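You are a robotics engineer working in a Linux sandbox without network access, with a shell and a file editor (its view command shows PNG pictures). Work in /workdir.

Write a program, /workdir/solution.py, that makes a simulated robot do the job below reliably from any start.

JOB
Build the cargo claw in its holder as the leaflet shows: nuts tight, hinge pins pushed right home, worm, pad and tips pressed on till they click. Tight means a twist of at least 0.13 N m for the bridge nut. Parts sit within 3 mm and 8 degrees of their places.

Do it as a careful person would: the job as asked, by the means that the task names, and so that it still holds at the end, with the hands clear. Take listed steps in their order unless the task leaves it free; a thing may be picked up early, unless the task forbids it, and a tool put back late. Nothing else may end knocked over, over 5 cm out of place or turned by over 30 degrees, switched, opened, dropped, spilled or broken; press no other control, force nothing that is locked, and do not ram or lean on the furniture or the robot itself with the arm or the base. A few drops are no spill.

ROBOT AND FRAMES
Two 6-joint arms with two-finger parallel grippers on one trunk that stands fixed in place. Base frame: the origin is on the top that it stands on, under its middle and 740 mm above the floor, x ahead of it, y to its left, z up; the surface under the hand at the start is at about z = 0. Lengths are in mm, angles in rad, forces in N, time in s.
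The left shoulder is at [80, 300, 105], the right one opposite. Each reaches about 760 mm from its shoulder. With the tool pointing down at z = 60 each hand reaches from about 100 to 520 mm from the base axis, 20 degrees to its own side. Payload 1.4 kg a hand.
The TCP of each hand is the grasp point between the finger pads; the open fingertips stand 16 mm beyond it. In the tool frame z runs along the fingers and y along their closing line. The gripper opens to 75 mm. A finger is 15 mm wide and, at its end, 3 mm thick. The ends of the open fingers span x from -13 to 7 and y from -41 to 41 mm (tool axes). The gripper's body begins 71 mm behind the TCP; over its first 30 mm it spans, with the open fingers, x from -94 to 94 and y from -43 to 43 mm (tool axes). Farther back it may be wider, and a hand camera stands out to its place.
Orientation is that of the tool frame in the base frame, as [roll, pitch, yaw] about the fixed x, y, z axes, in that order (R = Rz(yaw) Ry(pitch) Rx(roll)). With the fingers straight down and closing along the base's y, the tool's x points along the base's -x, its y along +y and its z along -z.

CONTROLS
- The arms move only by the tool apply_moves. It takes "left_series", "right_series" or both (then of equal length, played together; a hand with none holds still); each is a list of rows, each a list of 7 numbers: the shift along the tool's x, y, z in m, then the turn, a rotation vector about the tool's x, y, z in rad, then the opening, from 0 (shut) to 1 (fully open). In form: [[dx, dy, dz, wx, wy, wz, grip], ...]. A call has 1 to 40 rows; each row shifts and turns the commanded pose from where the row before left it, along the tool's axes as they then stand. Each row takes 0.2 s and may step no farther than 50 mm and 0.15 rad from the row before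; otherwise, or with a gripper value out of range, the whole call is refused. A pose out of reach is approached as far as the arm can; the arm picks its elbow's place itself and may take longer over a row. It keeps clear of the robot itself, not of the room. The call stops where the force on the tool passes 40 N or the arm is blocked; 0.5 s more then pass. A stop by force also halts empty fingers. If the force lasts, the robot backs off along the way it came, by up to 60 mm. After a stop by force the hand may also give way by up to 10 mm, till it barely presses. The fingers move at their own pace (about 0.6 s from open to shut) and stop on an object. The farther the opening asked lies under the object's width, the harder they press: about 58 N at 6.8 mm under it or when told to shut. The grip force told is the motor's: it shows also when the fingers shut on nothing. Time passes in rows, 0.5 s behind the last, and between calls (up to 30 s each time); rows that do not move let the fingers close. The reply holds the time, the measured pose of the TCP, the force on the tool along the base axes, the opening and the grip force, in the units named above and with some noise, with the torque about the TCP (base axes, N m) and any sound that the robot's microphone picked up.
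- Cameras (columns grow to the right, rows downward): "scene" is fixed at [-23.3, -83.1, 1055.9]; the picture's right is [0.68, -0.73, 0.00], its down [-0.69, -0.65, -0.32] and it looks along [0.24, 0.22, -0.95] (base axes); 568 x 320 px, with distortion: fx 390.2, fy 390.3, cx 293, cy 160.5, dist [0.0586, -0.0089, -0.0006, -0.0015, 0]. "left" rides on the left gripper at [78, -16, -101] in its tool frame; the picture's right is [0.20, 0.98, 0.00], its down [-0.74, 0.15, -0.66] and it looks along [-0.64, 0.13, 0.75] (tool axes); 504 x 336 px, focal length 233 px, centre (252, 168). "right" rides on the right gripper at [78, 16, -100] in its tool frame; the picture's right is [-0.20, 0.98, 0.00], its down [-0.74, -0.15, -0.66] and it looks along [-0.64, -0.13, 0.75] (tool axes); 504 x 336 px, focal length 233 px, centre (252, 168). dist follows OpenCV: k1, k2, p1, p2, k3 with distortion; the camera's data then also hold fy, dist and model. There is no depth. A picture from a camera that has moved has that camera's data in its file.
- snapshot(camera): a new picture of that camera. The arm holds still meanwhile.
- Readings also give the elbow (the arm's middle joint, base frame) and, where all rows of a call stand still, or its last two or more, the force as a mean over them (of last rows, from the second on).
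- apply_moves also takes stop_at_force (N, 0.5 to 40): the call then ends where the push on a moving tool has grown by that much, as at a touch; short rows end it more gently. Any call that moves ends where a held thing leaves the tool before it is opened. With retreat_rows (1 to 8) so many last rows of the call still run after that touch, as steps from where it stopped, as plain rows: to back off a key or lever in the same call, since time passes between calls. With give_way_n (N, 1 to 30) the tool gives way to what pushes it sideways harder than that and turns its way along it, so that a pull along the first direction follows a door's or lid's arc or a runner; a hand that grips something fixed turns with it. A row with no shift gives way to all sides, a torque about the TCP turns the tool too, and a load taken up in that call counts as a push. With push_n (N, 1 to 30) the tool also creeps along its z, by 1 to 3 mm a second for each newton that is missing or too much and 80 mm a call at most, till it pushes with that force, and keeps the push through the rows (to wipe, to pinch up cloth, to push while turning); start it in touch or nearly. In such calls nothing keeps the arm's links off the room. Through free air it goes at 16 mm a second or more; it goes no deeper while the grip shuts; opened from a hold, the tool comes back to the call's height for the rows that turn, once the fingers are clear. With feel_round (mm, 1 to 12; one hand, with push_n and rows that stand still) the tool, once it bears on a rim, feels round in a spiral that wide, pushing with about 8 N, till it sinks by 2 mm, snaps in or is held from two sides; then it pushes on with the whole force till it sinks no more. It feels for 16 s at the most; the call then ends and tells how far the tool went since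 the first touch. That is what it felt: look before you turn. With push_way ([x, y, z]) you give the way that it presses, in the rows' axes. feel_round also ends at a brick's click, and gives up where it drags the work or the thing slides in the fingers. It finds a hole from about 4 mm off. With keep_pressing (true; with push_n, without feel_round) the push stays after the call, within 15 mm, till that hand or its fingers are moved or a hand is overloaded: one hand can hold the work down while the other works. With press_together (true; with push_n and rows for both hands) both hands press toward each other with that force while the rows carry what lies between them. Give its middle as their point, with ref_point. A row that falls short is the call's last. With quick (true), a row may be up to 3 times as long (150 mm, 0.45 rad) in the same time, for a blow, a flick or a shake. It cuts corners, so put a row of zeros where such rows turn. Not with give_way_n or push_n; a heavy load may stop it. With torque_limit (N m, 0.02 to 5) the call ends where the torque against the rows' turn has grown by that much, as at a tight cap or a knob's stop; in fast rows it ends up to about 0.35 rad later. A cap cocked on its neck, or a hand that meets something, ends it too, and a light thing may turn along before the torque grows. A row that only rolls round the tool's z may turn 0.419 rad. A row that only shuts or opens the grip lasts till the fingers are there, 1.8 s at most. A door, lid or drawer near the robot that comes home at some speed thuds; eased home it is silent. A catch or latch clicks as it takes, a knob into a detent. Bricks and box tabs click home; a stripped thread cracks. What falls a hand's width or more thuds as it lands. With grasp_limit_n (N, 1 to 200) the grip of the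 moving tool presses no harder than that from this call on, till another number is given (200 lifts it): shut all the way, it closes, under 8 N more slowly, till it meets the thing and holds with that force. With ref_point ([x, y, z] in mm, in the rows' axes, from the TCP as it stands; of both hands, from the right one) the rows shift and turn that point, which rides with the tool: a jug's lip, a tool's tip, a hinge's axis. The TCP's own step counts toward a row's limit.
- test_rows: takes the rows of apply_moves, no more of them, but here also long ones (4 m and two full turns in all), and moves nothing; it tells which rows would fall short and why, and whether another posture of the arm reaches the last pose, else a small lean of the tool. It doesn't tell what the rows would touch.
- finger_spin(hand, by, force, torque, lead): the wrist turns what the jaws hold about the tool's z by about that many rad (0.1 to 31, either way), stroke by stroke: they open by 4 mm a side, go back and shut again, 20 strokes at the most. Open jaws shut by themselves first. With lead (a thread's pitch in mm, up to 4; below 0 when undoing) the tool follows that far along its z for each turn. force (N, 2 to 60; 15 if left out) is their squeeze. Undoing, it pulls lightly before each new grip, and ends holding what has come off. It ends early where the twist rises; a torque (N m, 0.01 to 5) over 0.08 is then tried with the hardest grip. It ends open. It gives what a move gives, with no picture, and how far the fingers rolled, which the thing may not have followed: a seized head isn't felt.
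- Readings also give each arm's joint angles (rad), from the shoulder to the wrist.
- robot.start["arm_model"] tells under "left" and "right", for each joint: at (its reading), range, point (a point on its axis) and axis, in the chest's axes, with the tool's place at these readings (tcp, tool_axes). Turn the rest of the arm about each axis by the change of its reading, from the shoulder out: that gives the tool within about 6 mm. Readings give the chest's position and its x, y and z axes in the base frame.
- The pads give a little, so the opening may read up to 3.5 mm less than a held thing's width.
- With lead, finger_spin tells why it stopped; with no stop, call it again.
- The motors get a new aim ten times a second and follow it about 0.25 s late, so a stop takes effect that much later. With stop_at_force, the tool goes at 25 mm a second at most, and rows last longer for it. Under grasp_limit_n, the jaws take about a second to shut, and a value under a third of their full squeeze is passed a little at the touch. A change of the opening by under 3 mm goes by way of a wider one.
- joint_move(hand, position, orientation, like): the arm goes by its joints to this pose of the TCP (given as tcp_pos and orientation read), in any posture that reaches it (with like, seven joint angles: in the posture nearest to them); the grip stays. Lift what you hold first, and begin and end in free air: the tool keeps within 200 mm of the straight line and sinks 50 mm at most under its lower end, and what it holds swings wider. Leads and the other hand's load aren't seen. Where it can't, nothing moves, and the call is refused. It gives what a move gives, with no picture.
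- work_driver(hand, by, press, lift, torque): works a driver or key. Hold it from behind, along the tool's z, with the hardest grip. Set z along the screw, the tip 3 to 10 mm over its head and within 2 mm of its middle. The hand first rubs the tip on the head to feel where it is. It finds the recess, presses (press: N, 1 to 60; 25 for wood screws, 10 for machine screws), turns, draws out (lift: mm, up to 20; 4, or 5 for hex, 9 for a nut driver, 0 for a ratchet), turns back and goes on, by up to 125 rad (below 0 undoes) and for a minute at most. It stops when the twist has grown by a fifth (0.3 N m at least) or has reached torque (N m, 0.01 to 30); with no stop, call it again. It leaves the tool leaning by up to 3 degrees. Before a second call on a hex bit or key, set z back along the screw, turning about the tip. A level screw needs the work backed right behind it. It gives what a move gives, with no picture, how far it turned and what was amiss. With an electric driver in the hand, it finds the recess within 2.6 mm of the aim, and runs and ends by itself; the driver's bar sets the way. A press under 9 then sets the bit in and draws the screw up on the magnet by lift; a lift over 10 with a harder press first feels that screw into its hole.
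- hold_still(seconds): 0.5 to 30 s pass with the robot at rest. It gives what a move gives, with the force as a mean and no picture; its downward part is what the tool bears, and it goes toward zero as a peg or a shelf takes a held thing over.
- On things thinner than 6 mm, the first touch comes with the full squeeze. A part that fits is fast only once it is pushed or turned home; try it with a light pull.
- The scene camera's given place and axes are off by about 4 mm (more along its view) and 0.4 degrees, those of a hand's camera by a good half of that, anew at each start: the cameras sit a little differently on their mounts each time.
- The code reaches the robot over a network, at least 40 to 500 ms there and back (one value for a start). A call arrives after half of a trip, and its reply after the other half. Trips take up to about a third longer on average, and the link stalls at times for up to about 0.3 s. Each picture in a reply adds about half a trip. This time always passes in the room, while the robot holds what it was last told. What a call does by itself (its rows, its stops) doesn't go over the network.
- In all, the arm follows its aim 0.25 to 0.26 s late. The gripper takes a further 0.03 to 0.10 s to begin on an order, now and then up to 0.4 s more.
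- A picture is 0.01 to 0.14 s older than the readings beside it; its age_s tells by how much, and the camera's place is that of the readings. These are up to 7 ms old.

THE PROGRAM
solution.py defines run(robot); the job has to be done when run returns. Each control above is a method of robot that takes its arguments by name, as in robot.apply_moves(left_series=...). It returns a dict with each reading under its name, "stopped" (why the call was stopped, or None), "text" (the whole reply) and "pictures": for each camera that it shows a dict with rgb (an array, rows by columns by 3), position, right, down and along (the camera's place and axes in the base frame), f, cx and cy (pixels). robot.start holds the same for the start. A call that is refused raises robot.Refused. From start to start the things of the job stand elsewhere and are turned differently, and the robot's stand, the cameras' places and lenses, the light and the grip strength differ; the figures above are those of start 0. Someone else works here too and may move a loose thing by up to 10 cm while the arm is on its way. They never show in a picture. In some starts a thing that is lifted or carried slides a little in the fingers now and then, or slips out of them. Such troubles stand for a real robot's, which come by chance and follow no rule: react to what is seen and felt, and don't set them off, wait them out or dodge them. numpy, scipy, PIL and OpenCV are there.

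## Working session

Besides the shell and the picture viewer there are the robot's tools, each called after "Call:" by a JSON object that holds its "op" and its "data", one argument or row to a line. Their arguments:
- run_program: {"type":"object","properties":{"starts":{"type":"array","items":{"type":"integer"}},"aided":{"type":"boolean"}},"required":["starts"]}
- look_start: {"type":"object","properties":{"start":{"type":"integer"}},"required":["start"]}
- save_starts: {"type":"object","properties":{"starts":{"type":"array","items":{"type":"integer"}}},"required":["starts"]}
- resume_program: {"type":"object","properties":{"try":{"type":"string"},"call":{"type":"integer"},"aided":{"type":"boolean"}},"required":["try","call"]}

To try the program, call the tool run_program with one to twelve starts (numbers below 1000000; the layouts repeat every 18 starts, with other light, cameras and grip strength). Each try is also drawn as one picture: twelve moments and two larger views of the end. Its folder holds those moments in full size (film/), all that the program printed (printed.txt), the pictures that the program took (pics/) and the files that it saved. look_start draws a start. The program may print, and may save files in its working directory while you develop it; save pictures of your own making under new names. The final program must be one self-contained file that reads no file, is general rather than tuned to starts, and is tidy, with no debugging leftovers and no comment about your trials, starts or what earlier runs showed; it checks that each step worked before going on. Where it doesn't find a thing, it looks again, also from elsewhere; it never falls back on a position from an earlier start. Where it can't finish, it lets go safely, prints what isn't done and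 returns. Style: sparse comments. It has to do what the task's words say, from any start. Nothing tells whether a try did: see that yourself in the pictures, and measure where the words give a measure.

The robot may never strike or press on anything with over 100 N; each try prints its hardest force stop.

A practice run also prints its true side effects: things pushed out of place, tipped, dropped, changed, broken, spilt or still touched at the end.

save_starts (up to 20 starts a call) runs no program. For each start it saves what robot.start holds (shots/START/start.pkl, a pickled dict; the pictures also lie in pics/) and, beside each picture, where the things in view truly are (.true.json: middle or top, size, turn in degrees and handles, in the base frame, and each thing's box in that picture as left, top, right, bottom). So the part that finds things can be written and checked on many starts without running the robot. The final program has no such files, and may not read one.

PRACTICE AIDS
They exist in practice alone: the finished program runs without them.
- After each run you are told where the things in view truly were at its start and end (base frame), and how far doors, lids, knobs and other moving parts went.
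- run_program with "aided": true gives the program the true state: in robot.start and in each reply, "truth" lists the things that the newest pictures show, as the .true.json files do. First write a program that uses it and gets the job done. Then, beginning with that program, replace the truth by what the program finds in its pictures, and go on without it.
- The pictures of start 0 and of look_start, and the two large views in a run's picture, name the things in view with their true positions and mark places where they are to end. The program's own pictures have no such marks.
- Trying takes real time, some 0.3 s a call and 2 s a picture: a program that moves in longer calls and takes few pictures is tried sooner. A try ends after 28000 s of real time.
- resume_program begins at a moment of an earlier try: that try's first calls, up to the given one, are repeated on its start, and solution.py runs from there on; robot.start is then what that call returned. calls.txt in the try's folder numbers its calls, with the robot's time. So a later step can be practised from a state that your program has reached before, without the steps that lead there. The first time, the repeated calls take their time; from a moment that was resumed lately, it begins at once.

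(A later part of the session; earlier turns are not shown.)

```bash
cd /workdir && cat src/i_plan.py
```

```text
# ---------------------------------------------------------------- choosing grips

Ledge = namedtuple("Ledge", "depth room centre")
Stance = namedtuple("Stance", "cost turn out")
Move = namedtuple("Move", "cost arm part seat hold width out put")
NO_MOVE = Move(np.inf, *[None] * 7)
WIDE, LOOSE, HOVER = 14, 4, 10


class Seat:
    """Where the hand leaves a part: its pose on a parent, the ledges that it may catch on (how far short of home,
    the room to either side and the middle of that room), the forces to press it home with, how far it then sinks
    by itself, and the play that it has there. The gate is the first narrow ledge."""

    def __init__(self, kind, parent, T, ledges=(), presses=(5,), clicks=False, sinks=0, way=-UP, nose=(0, 0, 0),
                 turns=None, play=spread([0.3, 0.3, 0.15], 0.4)):
        self.kind, self.parent, self.T, self.part = kind, parent, T, None
        self.ledges = [Ledge(depth, np.array([x, y], float), np.r_[centre or 0, 0]) for depth, x, y, *centre in ledges]
        self.gate = next((ledge for ledge in self.ledges if ledge.room.min() < 2), None)
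        self.entry = ledges[0][0] if ledges else 0
        self.presses, self.clicks, self.sinks, self.play = presses, clicks, sinks, play
        self.own_axes, self.nose = np.vstack([np.eye(3)[np.equal(way, 0)], way]), np.array(nose, float)
        self.turns = kind.turns if turns is None else turns

    def pose(self):
        return self.parent.pose() @ self.T if self.parent else self.T

    def axes(self):
        """Two directions across the part's way, and that way."""
        return self.own_axes @ self.pose()[:3, :3].T

    def way(self):
        return self.axes()[2]


class Planner(Bench):
    """Chooses arms, grips and the order of like parts."""

    def ease(self, arm, terrain, poses, points, least=0.07):
        """A cost for each tool pose that grows near the joints' ends and near obstacles."""
        Q = arm.joints_for(poses)
        room, cost = arm.link.room(Q), np.full(len(Q), np.inf)
        tilt = np.degrees(np.arccos(np.clip(-poses[:, 2, 2], -1, 1)))
        ok = (room > least) & (tilt < 68)
        clear, awkward = terrain.around(arm, Q[ok], points), 0.5 * Q[ok, 4] ** 2 + np.maximum(tilt[ok] - 46, 0) / 5
        cost[ok] = np.where(clear > 0, 0.12 / room[ok] + 3.5 / np.maximum(clear, 1) + awkward, np.inf)
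        return cost

    def stances(self, arm, terrain, kind, W, turns, grips, opening, lift, least=0.07):
        """For each grip, the best way to stand at a part at W, to move it by lift, and to leave it."""
        poses = (W @ turns @ grips[:, None]).reshape(-1, 4, 4)
        points, body = hand_points(opening)[::2], apply(W, kind.shape.V)
        cost = self.ease(arm, terrain, poses, points, least)
        for share in (1, 0.5):
            ok = np.isfinite(cost)
            cost[ok] = np.maximum(cost[ok], 0.6 * self.ease(arm, terrain, moved(poses[ok], share * lift), points, least))
        leaving, outs = np.full(len(poses), np.inf), np.zeros((len(poses), 3))
        for slant in (0, 0.5, 1, 2):
            ok = np.flatnonzero(np.isfinite(cost) & (leaving > 0.4 + slant / 2))
            ways = (1 - slant) * UP - slant * poses[ok, :3, 2]
            ways /= norm(ways, axis=1)[:, None]
            tip = np.einsum("nij,nj->ni", apply(poses[ok], points), ways).min(1)
            out = ways * ((ways @ body.T).max(1) - tip + 9)[:, None]
            effort = np.max([self.ease(arm, terrain, moved(poses[ok], share * out), points, least) for share in (0.3, 0.65, 1)], 0)
            effort = 0.3 * effort + slant / 2 + norm(out, axis=1) / 200
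            better = effort < leaving[ok]
            leaving[ok[better]], outs[ok[better]] = effort[better], out[better]
        near = norm(apply(poses, HAND_BODY[::8])[..., :2] - arm.link.base[:2], axis=2).min(1)
        cost += leaving + np.clip((130 - near) / 30, 0, 3)
        for name, T, penalty in self.shunned:
            if name == arm.name:
                cost[(abs(poses - T)[:, :3] < [0.15, 0.15, 0.15, 8]).all((1, 2))] += penalty
        cost, outs = cost.reshape(len(grips), -1), outs.reshape(len(grips), -1, 3)
        return [Stance(cost[g, k], turns[k], outs[g, k]) for g, k in enumerate(cost.argmin(1))]

    def lift(self, part):
        return UP * (HOVER + 22 if part.kind is FINGER else 22) if part.exit is None else part.exit

    def moves(self, parts, seats, ghosts=()):
        """The best move of each part to each seat, with room left for parts in the seats called ghosts."""
        kind, best = seats[0].kind, {}
        for arm in self.hands:
            plain = self.terrain(arm)
            for width in np.unique(kind.widths):
                grips, costs = kind.grips[kind.widths == width], kind.costs[kind.widths == width]
                picks = [self.stances(arm, self.terrain(arm, part) if part in self.things else plain, kind, part.pose(),
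                                      kind.turns, grips, width + WIDE, self.lift(part)) for part in parts]
                used = np.flatnonzero(np.isfinite([[stance.cost for stance in pick] for pick in picks]).any(0))
                for seat in seats if len(used) else ():
                    others = [(kind, other.pose()) for other in ghosts if other is not seat]
                    puts = self.stances(arm, self.terrain(arm, None, others) if others else plain, kind, seat.pose(), seat.turns,
                                        grips[used], width + LOOSE, -seat.way() * (seat.entry + HOVER))
                    for (part, pick), (g, put) in itertools.product(zip(parts, picks), zip(used, puts)):
                        cost = costs[g] + pick[g].cost + 1.5 * put.cost + 0.3 * (arm is not self.active)
                        if cost < best.get((part, seat), NO_MOVE).cost:
                            best[part, seat] = Move(cost, arm, part, seat, pick[g].turn @ grips[g], width, pick[g].out,
                                                    seat.pose() @ put.turn @ grips[g])
        return {pair: best.get(pair, NO_MOVE) for pair in itertools.product(parts, seats)}

    def next_pair(self, parts, seats):
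        """Shares out the parts among the seats; returns the pair that would be hardest to do last."""
        cost = {pair: min(move.cost, 40) for pair, move in self.moves(parts, seats, seats).items()}
        shares = [list(zip(chosen, order)) for chosen in itertools.combinations(parts, min(len(parts), len(seats)))
                  for order in itertools.permutations(seats, len(chosen))]
        log("  costs", np.array([[cost[p, s] for s in seats] for p in parts]).round(1).tolist())  #dev
        return max(min(shares, key=lambda pairs: sum(cost[pair] ** 2 for pair in pairs)), key=cost.get)

    def allowed(self, move):
        """Asks the robot's own guard about both ends of a move."""
        self.use(move.arm)
        for T, away in ((move.part.pose() @ move.hold, 0), (move.put, -move.seat.way() * (move.seat.entry + HOVER))):
            if not move.arm.admits(moved(T, away)):
                self.shunned.append((move.arm.name, T, np.inf))
                return False
        return True

    def plan(self, part, seat):
        """The best move of a part to a seat that the robot allows."""
        for _ in range(10):
            move = self.moves([part], [seat])[part, seat]
            if move is NO_MOVE or self.allowed(move):
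                return move
        return NO_MOVE

    def spots(self, kind):
        """For a few places on bare table, the roomiest and handiest first, a seat for each heading."""
        taken = np.vstack([apply(thing.pose(), thing.shape.V)[::3, :2] for thing in self.things if not thing.parent])
        plate = apply(self.holder.pose(), surface(HOLDER.shape.solids[:1], 20))[:, :2]
        cells = CELLS[::2, ::2][(self.table & (CELLS[..., 0] > 110) & (CELLS[..., 0] < NEAR - 30))[::2, ::2]]
        room = norm(cells[:, None, :2] - np.vstack([taken, plate]), axis=2).min(1) - kind.radius
        reach = np.array([norm(cells - arm.link.base, axis=1) for arm in self.hands])
        worth = np.where((room > 22) & (reach.min(0) > 170), np.minimum(room, 60) - reach.max(0) / 5, -np.inf)
        headings = (0,) if kind.round else range(0, 360 // (1 if kind is PIN else len(kind.turns)), 30)
        for _ in range(8):
            if np.isfinite(worth.max()):
                spot = cells[worth.argmax()]
                worth[norm(cells - spot, axis=1) < 90] = -np.inf
                yield [Seat(kind, None, shift(*spot) @ turn_z(heading) @ kind.upright) for heading in headings]

    def relay(self, part, seat):
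        """The move to the best stop on the table on the way to a seat, with the cost of both legs."""
        best = np.inf, None
        for k, stops in enumerate(self.spots(part.kind)):
            first = self.moves([part], stops)
            stops = [stop for stop in stops if first[part, stop] is not NO_MOVE]
            probes = [Thing(Belief(), part.kind, stop.pose(), 0) for stop in stops]
            second = self.moves(probes, [seat]) if stops else {}
            costs = [(first[part, stop].cost + second[probe, seat].cost, stop) for stop, probe in zip(stops, probes)]
            best = min([best, *costs], key=lambda pair: pair[0])
            log("  relay", np.round([c for c, _ in costs], 1))  #dev
            if best[0] < 9 + 3 * k:
                break
        move = self.plan(part, best[1]) if best[1] else NO_MOVE
        return move if move is NO_MOVE else move._replace(cost=best[0])
```

```bash
cd /workdir && cat src/e_parts.py
```

```text
# ---------------------------------------------------------------- what the things look like

STUD, HINGE = 26.92, (46.02, 0, 63.6)
CLEVISES = [turn_z(45 + 90 * k) for k in range(4)]
SLOTS = [shift(0, 58 * k - 87, 10) for k in range(4)]


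def holder_solids():
    solids = [(box(-80, 80, -80, 80, 0, 10, 8.6), "plate"), (box(-51.55, 51.55, -51.55, 51.55, 10, 14.65, 4), "grey"),
              (box(-10.66, 10.66, -13.76, -10.91, 14.65, 34.65), "grey"),
              (box(-10.66, 10.66, 31.39, 33.17, 14.65, 34.65), "grey")]
    for s in (-1, 1):
        solids += [(rod(5.12, 14.65, 77, s * STUD), "post"),
                   (lathe((2.64, 77), (2.64, 96.65), (1.64, 98.65), x=s * STUD), "bright"),
                   (box(s * 10.66, s * 13.68, -13.76, 33.17, 14.65, 34.65), "grey")]
    cheek = [(32.97, 14.65), (58.77, 14.65), (58.77, 70.8), (55.92, 73.65), (35.82, 73.65), (32.97, 70.8)]
    for k, clevis in enumerate(CLEVISES):
        solids += placed(turn_z(90 * k), [(box(52.75, 61.31, -15.24, 15.24, 10, 19.3), "black")])
        solids += placed(clevis, [
            (slab(cheek, 6.19, 12.85), "grey"), (slab(cheek, -12.85, -6.19), "grey"),
            (box(32.97, 58.77, -6.19, 6.19, 14.65, 51.6), "grey"), (box(56.9, 58.77, -6.19, 6.19, 51.6, 57.5), "grey"),
            (box(32.97, 35.7, -6.19, 6.19, 51.6, 57.5), "grey"),
            (slab(circle(5.08, HINGE[0], HINGE[2]), -12.9, -12), "brass"),
            (slab(circle(2.26, HINGE[0], HINGE[2]), -12.95, -12), "hole")])
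    return solids


def servo_solids():
    body = [(box(-9.8, 9.8, -10.1, 30.3, z0, z1), m)
            for z0, z1, m in ((0, 9.25, "black"), (9.25, 26.15, "purple"), (26.15, 37.2, "black"))]
    flanges = [(box(-8.7, 8.7, y0, y1, 26.45, 29), "black") for y0, y1 in ((-17.35, -10.1), (30.3, 37.55))]
    return body + flanges + [(lathe((2.7, 37.2), (2.7, 43), (1.7, 44)), "brass")]


def bridge_solids():
    solids = [(rod(11.5, 0, 11.65), "blue"), (lathe((3.5, 11.65), (3.5, 17), (2.5, 18)), "steel"),
              (box(-STUD, STUD, -3.35, 3.35, 0, 11.2), "blue")]
    for x in (-STUD, STUD):
        solids += [(rod(6.35, 0, 11.45, x), "blue"), (rod(2.4, 10, 11.5, x), "hole")]
    return solids


def pin_solids():
    rims = [(4.2 + 1.5 * np.sin(a), 1.5 * np.sin(a) + 0.02, 1.5 - 1.5 * np.cos(a)) for a in rad(np.linspace(0, 90, 5))]
    head = loft(*[(rect(-half, half, -half, half, r), z) for half, r, inset in rims for z in (inset - 24, -inset)])
    return placed(turn_y(90), [(head, "orange"), (lathe((2.1, 0), (2.1, 22), (1.1, 23.2)), "steel")])


def finger_solids():
    outlines = ([(-32.6, 8), (-9.6, 8), (-9.6, 24.9), (-30.6, 24.9)], [(-9.6, 0), (9.6, 0), (9.6, 24.9), (-9.6, 24.9)],
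                [(-9.6, 24.9), (9.6, 24.9), (29.6, 58.3), (15.6, 58.3)],
                [(15.6, 58.3), (29.6, 58.3), (11.3, 91), (-2, 91), (-2, 88)])
    return [(slab(outline, -6.1, 6.1), "white") for outline in outlines] + [(box(0.8, 9, -4, 4, 91, 101), "white")]


def rack_solids():
    cheeks = [(box(-13.7, 13.7, side * 6.5, side * 12.2, 0, 14.75), "wood") for side in (-1, 1)]
    return [(box(-40, 40, -115, 115, 0, 10, 4), "wood")] + [s for slot in SLOTS for s in placed(slot, cheeks)]


WORM_SOLIDS = [(lathe((9.6, 0), (11.7, 4.2), (11.7, 17.8), (9.75, 21.4)), "cream"),
               (lathe((3.35, 21.4), (3.35, 30.5), (2.3, 32)), "steel")]
BUSH_SOLIDS = [(rod(7.65, 0, 10), "brass"), (rod(4.1, -0.05, 10.05), "hole")]
NUT_SOLIDS = [(rod(4.5, 0, 4.5), "mirror"), (rod(8.45, 4.5, 13.9), "mirror"), (rod(8.45, 13.9, 14), "bright"),
              (rod(2.46, -0.05, 14.05), "hole")]
PAD_SOLIDS = [(lathe((10.8, 0), (11.05, 12.7), (8, 16)), "black")]
TIP_SOLIDS = [(loft((square(7.35), 0), (square(7.55), 16.3), (square(6.1), 20)), "red")]


def jaw_solids(side):
    """One jaw, with its pad at y = 0."""
    layers = [(rect(back, front, side * inner, side * outer), z) for z, back, front, inner, outer in (
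        (14, -3.74, 5.95, -0.24, 2.62), (8, -11.36, 5.41, 0.06, 4.05), (0, -19.78, 5.47, 0.46, 5.46),
        (-11.92, -30.6, 5.57, 1.06, 7.45), (-49.72, -62, 5.86, 2.95, 23), (-70, -94, 5.9, 3, 23))]
    return [(loft(a, b), "jaw") for a, b in zip(layers, layers[1:])]


JAWS = {side: Shape(jaw_solids(side)) for side in (-1, 1)}
PALM = Shape([(box(-90, 14, -43, 43, -100, -56), "jaw")])
HAND_BODY = surface([
    (box(-94, 6, -43, 43, -84, -70), "jaw"), (rod(33, -205, -78, -44), "jaw"),
    (box(70, 102, -33, 33, -125, -93), "jaw"), (box(-16, 80, -22, 22, -138, -116), "jaw")], 10)
PINCH = np.array([0.5, 0, 10])


def pointing(heading, lean):
    """A tool that points down with its jaws' slopes toward heading, and leans that way."""
    return turn_z(heading) @ turn_y(180 - lean)


def grips(width, points, headings=(0,), cost=0.0, leans=range(-35, 46, 5)):
    """Tool poses in a part's frame, each with the part's width there and a cost."""
    return [(shift(*point) @ pointing(heading, lean) @ shift(*-PINCH), width, cost + 0.2 * k + ((lean - 10) / 35) ** 2)
            for k, point in enumerate(points) for heading in headings for lean in leans]


def folds(n, turn=turn_z):
    return [turn(360 * k / n) for k in range(n)]


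class Kind:
    """A sort of thing: its shape and leading tints, the turns that leave it the same, its grips and ways of lying."""

    def __init__(self, name, solids, key, turns, holds=(), count=1, rests=(), headings=range(0, 360, 20)):
        self.name, self.shape, self.key, self.count = name, Shape(solids), tint_set(key), count
        self.turns, self.round = np.array(turns), len(turns) > 4
        self.middle = (self.shape.V.min(0) + self.shape.V.max(0)) / 2
        self.radius = norm(self.shape.V - self.middle, axis=1).max()
        self.rests, self.upright = [], shift(z=-self.shape.V[:, 2].min())
        for rest in (np.eye(4), *rests):
            rest = moved(rest, -UP * apply(rest, self.shape.V)[:, 2].min())
            alike = sum(angle(rest[2, :3], turn[:3, :3] @ rest[2, :3]) < 1 for turn in turns)
            self.rests += [turn_z(heading) @ rest for heading in headings if heading < 360 / alike]
        if holds:
            holds = [hold for hold in holds if self.shape.distances(apply(hold[0], HAND_BODY)).min() > 2]
            self.grips, self.widths, self.costs = (np.array(column) for column in zip(*holds))
            self.points = surface(solids, 4)


HOLDER = Kind("holder", holder_solids(), "dark", folds(1), headings=range(-40, 41, 10))
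RACK = Kind("rack", rack_solids(), "wood brass", folds(2), headings=range(0, 180, 10))
SERVO = Kind("servo", servo_solids(), "dark purple", folds(1),
             grips(20, [(0, y, 34) for y in (10, 15, 5, 0, 20)], (90, 270)) + grips(40.6, [(0, 10.1, 38.8)], (0, 180), 2.5))
WORM = Kind("worm", WORM_SOLIDS, "light", folds(24), grips(23.4, [(0, 0, 13), (0, 0, 17)]))
BUSH = Kind("bush", BUSH_SOLIDS, "brass", folds(24), grips(15.6, [(0, 0, 9.5)]))
BRIDGE = Kind("bridge", bridge_solids(), "blue", folds(2), grips(23.2, [(0, 0, 9.8)]) + grips(66.7, [(0, 0, 9.8)], (90,), 5))
NUT = Kind("nut", NUT_SOLIDS, "light", folds(24), grips(17, [(0, 0, 12)]), 2)
PAD = Kind("pad", PAD_SOLIDS, "dark", folds(24), grips(22, [(0, 0, 10)]))
FINGER = Kind("finger", finger_solids(), "light", folds(1),
              grips(12, [(11, 0, 42), (17, 0, 51), (21, 0, 60), (15, 0, 71), (9, 0, 82)], (0, 180)), 4, headings=())
PIN = Kind("pin", pin_solids(), "orange", folds(4, turn_x), grips(11.8, [(x, 0, 3.8) for x in (-14, -18, -21)], (0, 180)), 4)
TIP = Kind("tip", TIP_SOLIDS, "red", folds(4), grips(15, [(0, 0, 11)]), 4)
PARTS = [SERVO, WORM, BUSH, BRIDGE, NUT, PAD, FINGER, PIN, TIP]
```

```bash
cd /workdir && cat src/j_hand.py
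```

```text
# ---------------------------------------------------------------- picking and placing

GAP, OVER = 2.5, 5
AIMS = np.moveaxis(np.mgrid[-6:6.1:0.25, -6:6.1:0.25], 0, -1)


def passing(offsets, room):
    """The chance that a nose so far off its line gets past a ledge."""
    return 1 / (1 + norm(offsets / room, axis=-1) ** 6)


class Handler(Planner):
    """Takes parts up and brings them into their seats."""

    def go(self, arm, speed, *goals, rest=1):
        """Moves along straight lines through true tool poses."""
        path = np.vstack([arm.line(b, a) for a, b in zip((arm.tool(), *goals), goals)])
        if arm.link.room(path).min() < -0.03 or not arm.follow(path, speed, None, rest):
            raise Setback("the hand did not get through")

    def leave(self, arm, speed=50):
        """Goes back out of a tight place, the way that the hand came."""
        refuge, arm.refuge = arm.refuge, None
        if refuge is not None:
            reachable = arm.link.room(arm.line(refuge)).min() > -0.03
            self.go(arm, speed, refuge if reachable else arm.tool() @ shift(z=-25), rest=2)

    def in_jaws(self, part, cov):
        """Turns a covariance about the pinch, in the tool's axes, into one of the held part."""
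        A = adjoint(inv(part.local()) @ shift(*PINCH))
        cov = A @ cov @ A.T
        if part.kind.round:
            cov[5] = cov[:, 5] = 0
        return cov

    def slide(self, part, mm, deg):
        """Covariance of a slide between the jaws, which goes mostly downward."""
        down = np.r_[part.parent.tool()[2, :3] * [1, 0, 1], 0, 0, 0] * mm
        return self.in_jaws(part, spread([0.6 * mm, 0.1 * mm, 0.6 * mm], [0.2 * deg, deg, 0.2 * deg]) + np.outer(down, down))

    def unsure_grip(self, part):
        """Covariance of a part just grasped; the camera tells least along its line of sight."""
        ray = np.r_[unit(PINCH - part.parent.lens[:3, 3]) * [1.2, 0, 1.2], 0, 0, 0]
        return self.in_jaws(part, spread([0.5, 0.22, 0.5], [0.6, 1, 0.6]) + np.outer(ray, ray))

    def forget(self, part):
        self.lost = part.centre()
        if part.seat:
            part.seat.part = None
        if part in self.things:
            self.things.remove(part)

    def check_grip(self, arm):
        if arm.held and arm.width < arm.held.width - 5.5:
            part, arm.held = arm.held, None
            self.forget(part)
            raise Setback(f"the {part.kind.name} slipped out")

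    def gauge(self, view, parent=None):
        """Measures the holder, and a part in it that the next one goes onto."""
        if view.sees(self.holder, 1):
            view.measure(self.holder, surprise=4.5)
        if parent not in (None, self.holder) and view.sees(parent, 1):
            self.belief.loosen(parent.block, parent.seat.play / 12)
            view.measure(parent, surprise=3.5)

    def sight(self, arm, seat=None, pressed=False):
        """Measures the held part, which may have slid, and what its seat belongs to. False if the part is amiss."""
        self.check_grip(arm)
        view, part, tries = View(arm, self.things), arm.held, []
        if seat:
            self.gauge(view, seat.parent)
        for handicap, mm, deg in ((0, 0.05, 1.2 if pressed else 0.2), (0.1, 2, 5), (0.14, 5, 12)):
            cov = self.slide(part, mm, deg)
            fit = view.fit(part, cov)
            rise = part.pose()[2, :3] @ (apply(twist(fit.change), part.middle) - part.middle)
            handicap += 0.03 * max(fit.surprise - 2.5, 0) + 0.1 * (rise > 1.5 and not pressed)
            tries.append((fit.score * fit.alike - handicap, cov, fit))
            hidden = tries[0][2].shown < 0.65 * part.shown
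            if hidden or tries[-1][0] > part.score - 0.08:
                break
        _, cov, fit = max(tries, key=lambda one: one[0])
        fit.good = fit.alike and fit.score > 0.4
        if fit.good:
            self.belief.loosen(part.block, cov)
            view.take(fit)
            part.score, part.shown = fit.score, part.shown or fit.shown
        show(view, [(part, fit)] + FITS)  #dev
        if fit is not tries[0][2]: log("    slid", fit.good, fit.change * [1, 1, 1, 57, 57, 57], [round(t[2].score, 2) for t in tries])  #dev
        if hidden: log("    hidden %.2f %.2f" % (fit.shown, part.shown))  #dev
        return fit.good or hidden

    def approach(self, move, opening):
        """Brings the open jaws round a part."""
        arm, part = move.arm, move.part
        goal, planned = lambda: part.pose() @ move.hold, part.centre()
        self.travel(arm, arm.joints_for(moved(goal(), move.out)), opening)
        doubt = part.seat.play / 12 if part.seat else lying(part.kind, part.pose(), 1, 1.5)
        self.belief.loosen(part.block, doubt)
        view = self.look(arm)
        fit = view.measure(part, surprise=8) if part in self.things else None
        if fit: show(view, [(part, fit)])  #dev
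        if not part.seat and not (fit and fit.good):
            self.forget(part)
            view.study()
            raise Setback(f"the {part.kind.name} is not where it was")
        arm.refuge = moved(goal(), move.out)
        way = arm.line(goal(), arm.refuge)
        if norm(part.centre() - planned) > 8 or not self.terrain(arm, part).around(arm, way, hand_points(opening - 2)[::2]).all():
            arm.refuge = None
            raise Setback(f"the {part.kind.name} has to be reached another way")
        self.go(arm, 45, arm.refuge, moved(goal(), unit(move.out)), rest=2)
        view = View(arm, self.things)
        self.gauge(view)
        self.belief.loosen(part.block, doubt / 4)
        fit = view.measure(part, surprise=9)
        show(view, [(part, fit)])  #dev
        if not fit.good and not part.seat:
            raise Setback(f"the {part.kind.name} was lost from sight")
        weight = leeway(UP, 1.7, 1.5, 2, 6 if part.kind.round else 2.5)
        arm.settle(goal(), PINCH, weight, 4)
        if norm(weight @ arm.error(goal(), PINCH)) > 3:
            raise Setback(f"the jaws did not get round the {part.kind.name}")

    def grasp(self, move):
        arm, part, opening = move.arm, move.part, move.width + WIDE
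        self.approach(move, opening)
        error = untwist(inv(arm.tool() @ shift(*PINCH)) @ part.pose() @ move.hold @ shift(*PINCH))
        log("  closing", error * [1, 1, 1, 57, 57, 57], tell(self, part))  #dev
        arm.shut()
        log("  closed", arm.width, arm.squeeze, arm.force)  #dev
        if not -5 < arm.width - move.width < 2:
            arm.wait(3, max(opening, arm.width + WIDE))
            raise Setback(f"the jaws missed the {part.kind.name}")
        part.grip = shift(*PINCH) @ twist(error * [1, 0, 1, 0, 1, 0]) @ shift(*-PINCH) @ inv(move.hold)
        part.width, arm.held, arm.refuge = move.width, part, moved(arm.tool(), self.lift(part))
        self.regard(arm)

    def regard(self, arm):
        """Starts afresh from the pose in which the held part was grasped."""
        part = arm.held
        part.put(arm, part.grip, 1e-8 * np.eye(6))
        part.score, part.shown, part.exit = 0.65, 0, None
        self.belief.loosen(part.block, self.unsure_grip(part))

    def pick(self, move):
        self.grasp(move)
        self.leave(move.arm, 45)
        self.sight(move.arm)

    def target(self, part, seat, turn, back, aside=(0, 0)):
        """The tool's pose that has the held part so far back from its seat, and so far off its line."""
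        return moved(seat.pose() @ turn, np.r_[aside, -back] @ seat.axes()) @ inv(part.local())

    def offset(self, part, seat):
        """How far the part's nose is off its line, in two directions, and how far it has yet to go."""
        return seat.axes() @ (apply(part.pose(), seat.nose) - apply(seat.pose(), seat.nose)) * [1, 1, -1]

    def offset_change(self, part, seat):
        """The change of that offset per change of the belief."""
        W, G = part.place()
        return (seat.axes() * [[1], [1], [-1]]) @ np.c_[np.eye(3), -skew(apply(W, seat.nose))] @ (G - seat.parent.place()[1])

    def stance_for(self, arm, seat, terrain):
        part = arm.held
        return self.stances(arm, terrain, part.kind, seat.pose(), seat.turns, inv(part.local())[None], part.width + LOOSE - 2,
                            -seat.way() * (seat.entry + HOVER), 0.02)[0]

    def carry(self, arm, seat):
        """Brings the held part before its seat. Returns the stance for it."""
        part, terrain = arm.held, self.terrain(arm)
        stance = self.stance_for(arm, seat, terrain)
        if np.isinf(stance.cost):
            raise Setback(f"the {part.kind.name} cannot be seated as it is held")
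        backs = seat.entry + HOVER + np.arange(0, 50, 5)
        Q = arm.joints_for(np.array([self.target(part, seat, stance.turn, back) for back in backs]))
        Q = Q[np.cumprod(arm.link.room(Q) > 0.01) > 0]
        clear = terrain.around(arm, Q, self.load_points(arm, arm.width))
        k = np.argmax(np.minimum(clear, 10) * np.cumprod(terrain.around(arm, Q, hand_points(arm.width)) > 0))
        log("  carry", "%.1f" % stance.cost, Q[k], backs[k], clear[k], stance.out)  #dev
        self.travel(arm, Q[k])
        if not self.sight(arm, seat) and not self.sight(arm, seat) and seat.parent:
            raise Setback(f"the {part.kind.name} cannot be made out in the hand")
        arm.refuge = self.target(part, seat, stance.turn, backs[k])
        return stance

    def chances(self, part, seat, room, misses):
        """For each of the aims, how likely it is to get the nose past a ledge that it has missed at some offsets."""
        H = self.offset_change(part, seat)[:2]
        doubt = H @ self.belief.P @ H.T + 0.4 ** 2 * np.eye(2)
        hole = (1 + ((AIMS @ inv(doubt)) * AIMS).sum(-1) / 4) ** -3
        for miss in misses:
            hole *= 1 - 0.85 * passing(AIMS - miss, room)
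        chance = cv2.filter2D(hole, -1, passing(AIMS, room), borderType=cv2.BORDER_CONSTANT)
        return chance * np.exp(-(AIMS ** 2).sum(-1) / 24)

    def align(self, arm, seat, turn, ledge, misses):
        """Holds the nose just short of a ledge, where it has a good chance to pass. False if it stays far off."""
        part, nose = arm.held, apply(arm.held.local(), seat.nose)
        weight = leeway(seat.way(), 1, 1.2, 1.3, 6 if part.kind.round else 1)
        weight[:3, :3] = seat.axes() / np.r_[np.clip(ledge.room / 2.5, 0.35, 1), 1.2][:, None]
        for k in range(7):
            if k in (1 if misses else 0, 4):
                self.sight(arm, seat)
            chance, offset = self.chances(part, seat, ledge.room, [miss - ledge.centre for miss in misses]), self.offset(part, seat)
            aim, off = AIMS.reshape(-1, 2)[chance.argmax()] + ledge.centre, norm(AIMS + ledge.centre - offset[:2], axis=2)
            goal = self.target(part, seat, turn, ledge.depth + GAP, aim)
            log("    align", offset, aim, "%.2f" % (chance.flat[off.argmin()] / chance.max()), np.degrees(arm.error(goal, nose)[3:]), arm.force)  #dev
            ready = abs(offset[2] - ledge.depth - GAP) < 1.5 + 0.15 * k and norm((weight @ arm.error(goal, nose))[3:]) < 1.1 + 0.2 * k
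            if ready and chance.flat[off.argmin()] > (0.88 - 0.04 * k) * chance.max():
                return True
            arm.nudge(goal, nose, weight)
        return norm(self.offset(part, seat)[:2] - aim) < 4

    def press(self, arm, seat, turn, ledge):
        """Moves the held part on until it clicks, bears on something or is deep enough to sink by itself."""
        part, forces = arm.held, list(seat.presses)
        nose, left = apply(part.local(), seat.nose), lambda: self.offset(part, seat)[2]
        step = max(left() - ledge.depth, 0) + OVER
        free = arm.advance(seat.way(), nose, step) > step - 2.5
        for _ in range(12):
            self.check_grip(arm)
            offset = self.offset(part, seat)
            log("  pressed", free, offset, arm.force, arm.clicks)  #dev
            if seat.clicks and arm.clicks or seat.sinks and offset[2] < 1.5:
                return True
            if offset[2] < -5:
                break
            if free and offset[2] > 1.5:
                step = min(offset[2] + (not seat.sinks), 9)
                centre = next((ahead.centre for ahead in seat.ledges if ahead.depth < offset[2]), 0)
                aside = np.where((ledge.room < 2) & (offset[2] < ledge.depth), offset[:2], centre)
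                self.go(arm, 25, self.target(part, seat, turn, offset[2] - step, aside))
                free = offset[2] - left() > step - 2
            elif forces and (forces[0] == seat.presses[0] or offset[2] < seat.gate.depth - 1.5):
                arm.push(forces[0] * seat.way(), nose)
                free = offset[2] - left() > 1.5
                forces = forces[not free:]
            else:
                break
        return False

    def bearing(self, part, seat):
        """Works out which ledge has stopped the nose, and learns from that. Returns None if it passed them all."""
        H, accounts, room = self.offset_change(part, seat), [], np.array([5.0, 5.0])
        for ledge in [*seat.ledges, None]:
            mean, sd = np.array([0, 0, ledge.depth if ledge else -seat.sinks]), np.r_[np.hypot(room / 2, 0.35), 0.5]
            doubt, gap = H @ self.belief.P @ H.T + np.diag(sd ** 2), mean - self.offset(part, seat)
            accounts.append((gap @ np.linalg.solve(doubt, gap) + np.log(np.linalg.det(doubt)), ledge, mean, sd))
            room = np.minimum(room, ledge.room + abs(ledge.centre) if ledge else 0)
        misfit, ledge, mean, sd = min(accounts, key=lambda account: account[0])
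        sd *= max(1, misfit / 20)
        log("  bearing", self.offset(part, seat), np.sqrt(np.diag(H @ self.belief.P @ H.T)), np.round([a[0] for a in accounts], 1), tell(self, part))  #dev
        for k in range(3 if ledge else 2):
            self.belief.learn(H[k], mean[k] - self.offset(part, seat)[k], sd[k])
        log("  learnt", self.offset(part, seat))  #dev
        return ledge

    def insert(self, arm, seat, turn):
        """Gets the held part into its seat, by sight and by what each touch tells."""
        part, arm.clicks = arm.held, 0
        for _ in range(3):
            ledge, misses, start = seat.gate, [], arm.refuge
            if ledge is not seat.ledges[0]:
                start = self.target(part, seat, turn, seat.entry + GAP + 2, ledge.centre)
                self.go(arm, 35, start)
                arm.settle(start, apply(part.local(), seat.nose), leeway(seat.way(), 1.2, 3, 2, 2))
            self.go(arm, 35, start, self.target(part, seat, turn, ledge.depth + GAP + 0.5, ledge.centre), rest=2)
            for _ in range(6):
                if not self.align(arm, seat, turn, ledge, misses):
                    break
                log("  aligned %.0f" % self.robot.clock, len(misses), self.offset(part, seat), tell(self, part))  #dev
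                if self.press(arm, seat, turn, ledge):
                    return
                self.sight(arm, seat, True)
                stop, offset = self.bearing(part, seat), self.offset(part, seat)
                if arm.clicks if seat.clicks else not stop and offset[2] < 2.2 + 0.3 * len(misses):
                    return
                if stop and stop is not ledge:
                    misses = []
                ledge = stop or (ledge if seat.clicks else Ledge(offset[2], np.array([3.0, 3.0]), np.zeros(2)))
                misses.append(offset[:2])
            arm.relax()
            self.go(arm, 30, arm.refuge, rest=0)
            arm.sync(arm.aim)
            self.belief.loosen(part.block, self.unsure_grip(part))
            self.sight(arm, seat, True)
        raise Setback(f"the {part.kind.name} does not go in")

    def set_down(self, arm, seat, turn):
        part = arm.held
        goal, nose = self.target(part, seat, turn, 4), apply(part.local(), seat.nose)
        self.go(arm, 35, arm.refuge, goal)
        arm.settle(goal, nose, leeway(UP, 5, 2, 1.5, 8))
        for _ in range(3):
            step = max(self.offset(part, seat)[2], 0) + 4
            if arm.advance(-UP, nose, step) < step - 2:
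                break
        log("  down", self.offset(part, seat), arm.force)  #dev

    def check_seated(self, view, part, seat):
        """A part that is seen to stand short of its seat counts as loose again."""
        way = np.r_[part.pose()[:3, :3].T @ seat.way(), 0, 0, 0]
        home, short = view.fit(part), view.fit(part, np.outer(way, way) * 6 ** 2)
        log("  check", "%.2f %.2f %.1f" % (home.score, short.score, -short.change @ way))  #dev
        if not seat.clicks and short.alike and -short.change @ way > 2.2 and short.score > max(home.score + 0.12, 0.5):
            part.put(None, part.pose() @ twist(short.change), spread(1, 1))
            seat.part, part.seat, part.exit = None, None, -seat.way() * (seat.entry + seat.sinks + short.change @ way + HOVER)
            raise Setback(f"the {part.kind.name} is not home")

    def release(self, arm, seat, stance):
        """Lets go of a seated part, and looks whether it stays."""
        part = arm.held
        arm.relax()
        W = part.pose()
        arm.wait(2, part.width + LOOSE)
        arm.held, arm.refuge = None, moved(arm.tool(), stance.out)
        if seat.parent:
            part.put(seat.parent, moved(seat.T, -seat.sinks * UP), seat.play)
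            seat.part, part.seat = part, seat
        else:
            T = moved(seat.T @ stance.turn, (W - seat.T)[:3, 3] * [1, 1, 0])
            part.put(None, T, lying(part.kind, T, 3, 4))
        self.leave(arm)
        view = View(arm, self.things)
        self.gauge(view)
        if seat.parent:
            self.check_seated(view, part, seat)
        view.measure(part, surprise=3.5 if seat.parent else 6)
        show(view, FITS[::-1])  #dev
        log("  released %.0f" % self.robot.clock, part.kind.name, FITS[-1][1].good, self.belief.x[part.block] * [1, 1, 1, 57, 57, 57], tell(self, part))  #dev

    def place(self, arm, seat):
        stance = self.carry(arm, seat)
        if seat.parent:
            self.insert(arm, seat, stance.turn)
        else:
            self.set_down(arm, seat, stance.turn)
        self.release(arm, seat, stance)
```

```bash
cd /workdir && cat src/k_job.py src/g_space.py
```

```text
# ---------------------------------------------------------------- the job

NUT_HOME, PITCH, TIGHT, STROKE = 88.2, 0.8, 0.25, 8
SNAP = (6.5, 10, 15, 22)
TIME_ALLOWED = 6000


class Job(Handler):
    def __init__(self, robot):
        super().__init__(robot)
        self.shunned, self.lost, self.done = [], None, []

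    def find(self, kind):
        enough = lambda: len(self.all(kind)) >= kind.count
        if self.lost is not None:
            self.look_round(self.lost * [1, 1, 0], (280, 330), done=enough)
        if not enough():
            self.seen[:] = False
            self.search(self.holder.centre() if self.lost is None else self.lost, enough, 12)
        self.lost = None
        if not self.loose(kind):
            raise Setback(f"no {kind.name} was found")

    def transfer(self, move):
        log("MOVE %.0f" % self.robot.clock, move.seat.kind.name, move.arm.name, "%.1f" % move.cost, move.part.centre().round(), "->", move.seat.pose()[:3, 3].round(), "lean %.0f" % angle(move.hold[:3, 2], -UP), apply(move.hold, PINCH), move.out)  #dev
        # A stance that fails stays on this list.
        self.shunned.append((move.arm.name, move.part.pose() @ move.hold, 6))
        self.pick(move)
        self.shunned[-1] = move.arm.name, move.put, 2
        self.place(move.arm, move.seat)
        self.shunned.pop()

    def put_down(self, arm):
        """Stands the held part on bare table."""
        self.check_grip(arm)
        terrain, spots = self.terrain(arm), sum(self.spots(arm.held.kind), [])
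        cost = lambda spot: self.stance_for(arm, spot, terrain).cost + norm(spot.T[:3, 3] - arm.tool()[:3, 3]) / 100
        if np.isinf(cost(spot := min(spots, key=cost))):
            self.regard(arm)
            spot = min(spots, key=cost)
        self.place(arm, spot)

    def free_hands(self):
        for arm in self.arms:
            if arm.refuge is not None:
                arm.relax()
                if not arm.held and arm.squeeze > 5:
                    arm.wait(3, max(arm.width, NUT.widths[0]) + 8)
                self.leave(arm, 35)
            if arm.held:
                self.put_down(arm)

    def attempt(self, step, tries):
        """Repeats a step until it succeeds, with free hands for each new try."""
        for _ in range(tries):
            try:
                self.free_hands()
                return step()
            except (Setback, self.robot.Refused) as setback:
                log("SETBACK %.0f" % self.robot.clock, setback)  #dev
                trouble = str(setback)
            if max(arm.clock for arm in self.arms) > TIME_ALLOWED:
                break
        raise Setback(trouble)

    def fill_one(self, seats):
        empty, kind = [seat for seat in seats if not seat.part], seats[0].kind
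        if not empty:
            return
        self.find(kind)
        parts = self.loose(kind)
        part, seat = self.next_pair(parts, empty) if len(empty) > 1 else (parts[0], empty[0])
        move = self.plan(part, seat)
        if move.cost > 12 and (detour := self.relay(part, seat)).cost < move.cost:
            self.transfer(detour)
            move = self.plan(part, seat)
        if move is NO_MOVE:
            self.look_round(part.centre(), (260, 200))
            raise Setback(f"the {kind.name} cannot be reached")
        self.transfer(move)

    def fill(self, seats):
        while not all(seat.part for seat in seats):
            self.attempt(lambda: self.fill_one(seats), 6)
            checkpoint(self)  #dev
        self.done.append(seats[0].kind.name)
        return [seat.part for seat in seats]

    def widest_sweep(self, nut):
        """The move that takes hold of a nut on its stud, and the turns that the hand can make from there."""
        turns, choices = frame(spin(2, rad(np.arange(0, -720, -STROKE)))), []
        points, home = hand_points(NUT.widths[0] + 10)[::2], moved(nut.pose(), UP * (NUT_HOME - nut.local()[2, 3]))
        for arm in self.hands:
            terrain = self.terrain(arm, nut)
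            for grip, cost in zip(NUT.grips, NUT.costs):
                ease = np.max([self.ease(arm, terrain, moved(home @ turns @ grip, UP * rise), points) for rise in (0, 25)], 0)
                for _, run in itertools.groupby(range(len(turns)), lambda k: ease[k] < 3):
                    run = list(run)[1:-1]
                    if len(run) > 4 and ease[run[0]] < 3:
                        move = Move(30 / len(run) + cost + ease[run].mean() / 2, arm, nut, None, turns[run[0]] @ grip, NUT.widths[0], 20 * UP, None)
                        choices.append((move, turns[:len(run)]))
        if not choices:
            raise Setback("the nut cannot be reached")
        return min(choices, key=lambda choice: choice[0].cost)

    def stroke(self, arm, poses, free):
        """Turns a gripped nut through tool poses, after so many free steps one by one until it is tight.
        Returns the number of steps made."""
        reached = int(np.clip(free, 0, len(poses) - 1))
        if reached and not arm.sweep(poses[:reached + 1], -2.5 * UP, PINCH):
            return int(np.argmin([norm(rotvec(arm.tool()[:3, :3].T @ T[:3, :3])) for T in poses]))
        while reached < len(poses) - 1 and arm.moment[2] < TIGHT and arm.width > NUT.widths[0] - 4:
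            reached += 1
            arm.sweep(poses[reached:reached + 1], -2.5 * UP, PINCH)
            log("  twisted", reached, arm.moment)  #dev
        return reached

    def tighten(self, nut):
        """Screws a nut down, stroke by stroke, until the twist shows it to be tight."""
        move, turns = self.widest_sweep(nut)
        arm, opening = move.arm, move.width + 10
        log("TIGHTEN %.0f" % self.robot.clock, arm.name, "lean %.0f" % angle(move.hold[:3, 2], -UP), STROKE * len(turns))  #dev
        self.approach(move, opening)
        for count in range(3600 // (STROKE * len(turns))):
            left = nut.origin[2, 3] - NUT_HOME
            free = (left - 0.1) / PITCH * 360 / STROKE
            arm.shut(30 if free > len(turns) else 200)
            if abs(arm.width - move.width + 1) > 3:
                raise Setback("the jaws missed the nut")
            reached = self.stroke(arm, nut.pose() @ turns @ move.hold, free)
            tight = arm.moment[2] > TIGHT
            log("  stroke %.0f" % self.robot.clock, "%.2f" % left, reached, arm.moment, arm.force, arm.width, arm.squeeze, tell(self, nut))  #dev
            nut.origin = moved(nut.origin, -UP * min(PITCH * STROKE * reached / 360, left))
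            if tight:
                arm.relax()
            arm.wait(2, opening)
            if tight:
                arm.refuge = moved(arm.tool(), move.out)
                self.leave(arm)
                view = View(arm, self.things)  #dev
                log("  tight", tell(self, nut))  #dev
                if left > 1.5:
                    raise Setback("the nut binds before it is down")
                return
            arm.sweep(nut.pose() @ turns[reached::-1] @ move.hold, 0 * UP, PINCH)
            if count % 4 == 0:
                self.gauge(View(arm, self.things))
            arm.settle(nut.pose() @ move.hold, PINCH, leeway(UP, 1.8, 1.6, 3, 8), 2)
        raise Setback("the nut does not get tight")

    def build_drive(self):
        holder, snug = self.holder, spread(0.15, [0.2, 0.2, 0.01])
        servo, = self.fill([Seat(SERVO, holder, shift(z=26.65), [(8, 0.75, 0.9)], (3,), sinks=12,
                                 play=spread([0.4, 0.45, 0.1], [0.15, 0.15, 0.7]))])
        worm, = self.fill([Seat(WORM, servo, shift(z=37.5), [(6.5, 1.3, 1.3)], SNAP, True, play=snug)])
        self.fill([Seat(BUSH, worm, shift(z=21.4), [(10.6, 1.3, 1.3)], play=snug)])
        bridge, = self.fill([Seat(BRIDGE, holder, shift(z=77), [(21.65, 1.3, 1.3), (7.1, 3, 3)])])
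        for nut in self.fill([Seat(NUT, holder, shift(x, 0, 93), [(5.65, 1.3, 1.3)], play=snug) for x in (-STUD, STUD)]):
            self.attempt(lambda: self.tighten(nut), 4)
        self.done.append("tightening")
        self.fill([Seat(PAD, bridge, shift(z=11.65), [(6.35, 1.3, 1.3)], SNAP, True, play=snug)])

    def build_fingers(self):
        holder, hinge = self.holder, adjoint(shift(z=HINGE[2] - 51.6))
        play = hinge @ spread([0.5, 0.25, 0.15], [0.4, 1.3, 0.6]) @ hinge.T
        ledges = [(45.5, 3.5, 4, 1.2), (28.5, 3, 3, 1.2), (22, 3, 0.7, 1.2), (5.9, 1, 3)]
        fingers = self.fill([Seat(FINGER, holder, clevis @ shift(HINGE[0], 0, 51.6), ledges, (3,), play=play)
                             for clevis in CLEVISES])
        rolls = np.array([turn @ turn_x(deg) for turn in PIN.turns for deg in (0, -4, 4, -6.5, 6.5)])
        self.fill([Seat(PIN, holder, clevis @ shift(HINGE[0], -12.9, HINGE[2]) @ turn_z(90), [(23.2, 1.4, 1.2), (16.3, 3, 3)],
                        (5, 10, 15), way=(1, 0, 0), nose=(23.2, 0, 0), turns=rolls, play=spread(0.4, [3, 2, 2])) for clevis in CLEVISES])
        self.fill([Seat(TIP, finger, shift(4.9, 0, 89.8), [(11.2, 1, 1)], SNAP, True) for finger in fingers])

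    def finish(self):
        """Lets go of whatever is held, and takes the hands away."""
        try:
            self.attempt(lambda: self.use(None), 4)
        except Setback as trouble:
            print("The hands could not be cleared:", trouble)


def run(robot):
    job = Job(robot)
    try:
        job.wake()
        job.attempt(job.survey, 2)
        job.build_drive()
        job.build_fingers()
        print("The claw is built.")
    except Setback as trouble:
        steps = ["servo", "worm", "bush", "bridge", "nut", "tightening", "pad", "finger", "pin", "tip"]
        print(f"Stopped: {trouble}. Not done: {', '.join(step for step in steps if step not in job.done)}.")
    job.finish()
# ---------------------------------------------------------------- free space and ways through it

JAW_POINTS = {side: np.vstack([surface(JAWS[side].solids, 4.5), box(-3, 5.9, 0, 2.6 * side, 15.9, 16)]) for side in JAWS}
GIRTH = 38


def hand_points(width):
    return np.vstack([HAND_BODY] + [JAW_POINTS[s] + [0, s * width / 2, 0] for s in JAWS])


class Terrain:
    """Height maps of the obstacles, grown by each of a few margins for the hand and for the arm's links.
    The claw's fingers overhang, so the hand is tested against their true shape."""

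    MARGINS, LINK_MARGINS = (1, 2.5, 5, 10, 20), (5, 20)
    CORNER, SIZE = np.array([-300, -1000]), (1200, 2000)

    def __init__(self, solids, fingers):
        bulges = [apply(T, V) for T in fingers for V, _ in FINGER.shape.solids]
        self.fingers, self.beside_finger = fingers, self.heights(bulges, [20])[20]
        self.maps = self.heights(solids, self.MARGINS) | self.heights(solids + bulges, np.add(self.LINK_MARGINS, GIRTH))

    def heights(self, solids, widths):
        maps = {width: np.zeros(self.SIZE, np.int16) for width in widths}
        for V in sorted(solids, key=lambda V: V[:, 2].max()):
            outline = cv2.convexHull(np.round(8 * (V[:, :2] - self.CORNER)[:, ::-1]).astype(np.int32))
            for width, heights in maps.items():
                top = int(4 * (V[:, 2].max() + width))
                cv2.fillConvexPoly(heights, outline, top, shift=3)
                cv2.polylines(heights, [outline], True, top, int(2 * width), shift=3)
        return {width: heights.ravel() for width, heights in maps.items()}

    def clearance(self, X, margins, girth, floor):
        """The widest margin that each set of balls keeps; from the table it keeps floor times as much."""
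        at = np.clip(X[..., :2] - self.CORNER + 0.5, 0, np.subtract(self.SIZE, 1)).astype(np.int32)
        cell, z = at[..., 0] * self.SIZE[1] + at[..., 1], 4 * X[..., 2]
        clear, open_ = np.zeros(len(X)), np.arange(len(X))
        for margin in margins:
            heights = np.maximum(self.maps[girth + margin][cell[open_]], 4 * (girth + max(1.5, floor * margin)))
            open_ = open_[(z[open_] > heights).all(1)]
            clear[open_] = margin
        if not girth:
            row, point = np.nonzero((z < self.beside_finger[cell]) & (clear > 0)[:, None])
            for T in self.fingers if len(row) else ():
                gaps = FINGER.shape.distances(apply(inv(T), X[row, point]))
                np.minimum.at(clear, row, gaps * (gaps > 1.3))
        return clear

    def around(self, arm, Q, points, floor=0.0):
        """The clearance of the forearm, and of points that ride with the tool, at each set of angles."""
        clear, share = np.zeros(len(Q)), np.linspace(0, 1, 9)[:, None]
        for first in range(0, len(Q), 200):
            q = Q[first:first + 200]
            P = arm.link.points(q)
            motor = P[:, 2:] - 52 * (spin(2, q[:, 0]) @ spin(1, q[:, 1:4].sum(1)))[:, None, :, 0]
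            links = np.concatenate([P[:, 1:2] + share * (P[:, 2:3] - P[:, 1:2]), P[:, 3:], motor], 1)
            clear[first:first + 200] = np.minimum(self.clearance(apply(arm.tool(q), points), self.MARGINS, 0, floor),
                                                  self.clearance(links, self.LINK_MARGINS, GIRTH, floor))
        return clear

    def route(self, arm, goal, points, rng):
        """Angles to pass on the way to goal, each with the least clearance of its leg."""
        ends = np.array([arm.q, goal])
        high = np.c_[ends[:, 0], [[-0.2, 1.1, 1.6]] * 2, ends[:, 4:]]
        vias = [ends + (high - ends) * share for share in (0.15, 0.35, 0.6, 1)]
        vias += [arm.within_limits(arm.joints_for(moved(arm.tool(ends), UP * rise))) for rise in (20, 45, 80)]
        vias = np.vstack(vias)
        vias = np.vstack([vias, np.repeat(vias, 2, axis=0) + rng.normal(0, 0.2, (2 * len(vias), 6))])
        vias = vias[arm.link.room(vias) > 0]
        nodes = np.vstack([ends, vias[self.around(arm, vias, points) > 0]])
        length = norm((nodes[:, None] - nodes) * [400, 400, 300, 240, 190, 110], axis=2)
        cost, clear = length + 120, {}
        while True:
            before = dijkstra(cost, indices=0, return_predecessors=True)[1]
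            if before[1] < 0:
                return []
            path = [1]
            while path[0]:
                path.insert(0, before[path[0]])
            legs = list(zip(path, path[1:]))
            if all(leg in clear for leg in legs):
                return [(nodes[b], clear[a, b]) for a, b in legs]
            for a, b in set(legs) - set(clear):
                n = int(length[a, b] / 12) + 2
                c = self.around(arm, nodes[a] + (nodes[b] - nodes[a]) * (np.arange(n)[:, None] + 0.5) / n, points, 3)
                clear[a, b] = c.min()
                # Only the first steps may graze something, if the arm already stands that close.
                excused = min(np.argmax(np.r_[c, 1] > 0), 4) * (a == 0)
                risk = length[a, b] * np.mean((20 / np.maximum(c, 1)) ** 1.3 - 1) + 3000 * excused
                cost[a, b] = 0 if (c == 0).sum() > excused else cost[a, b] + risk
```

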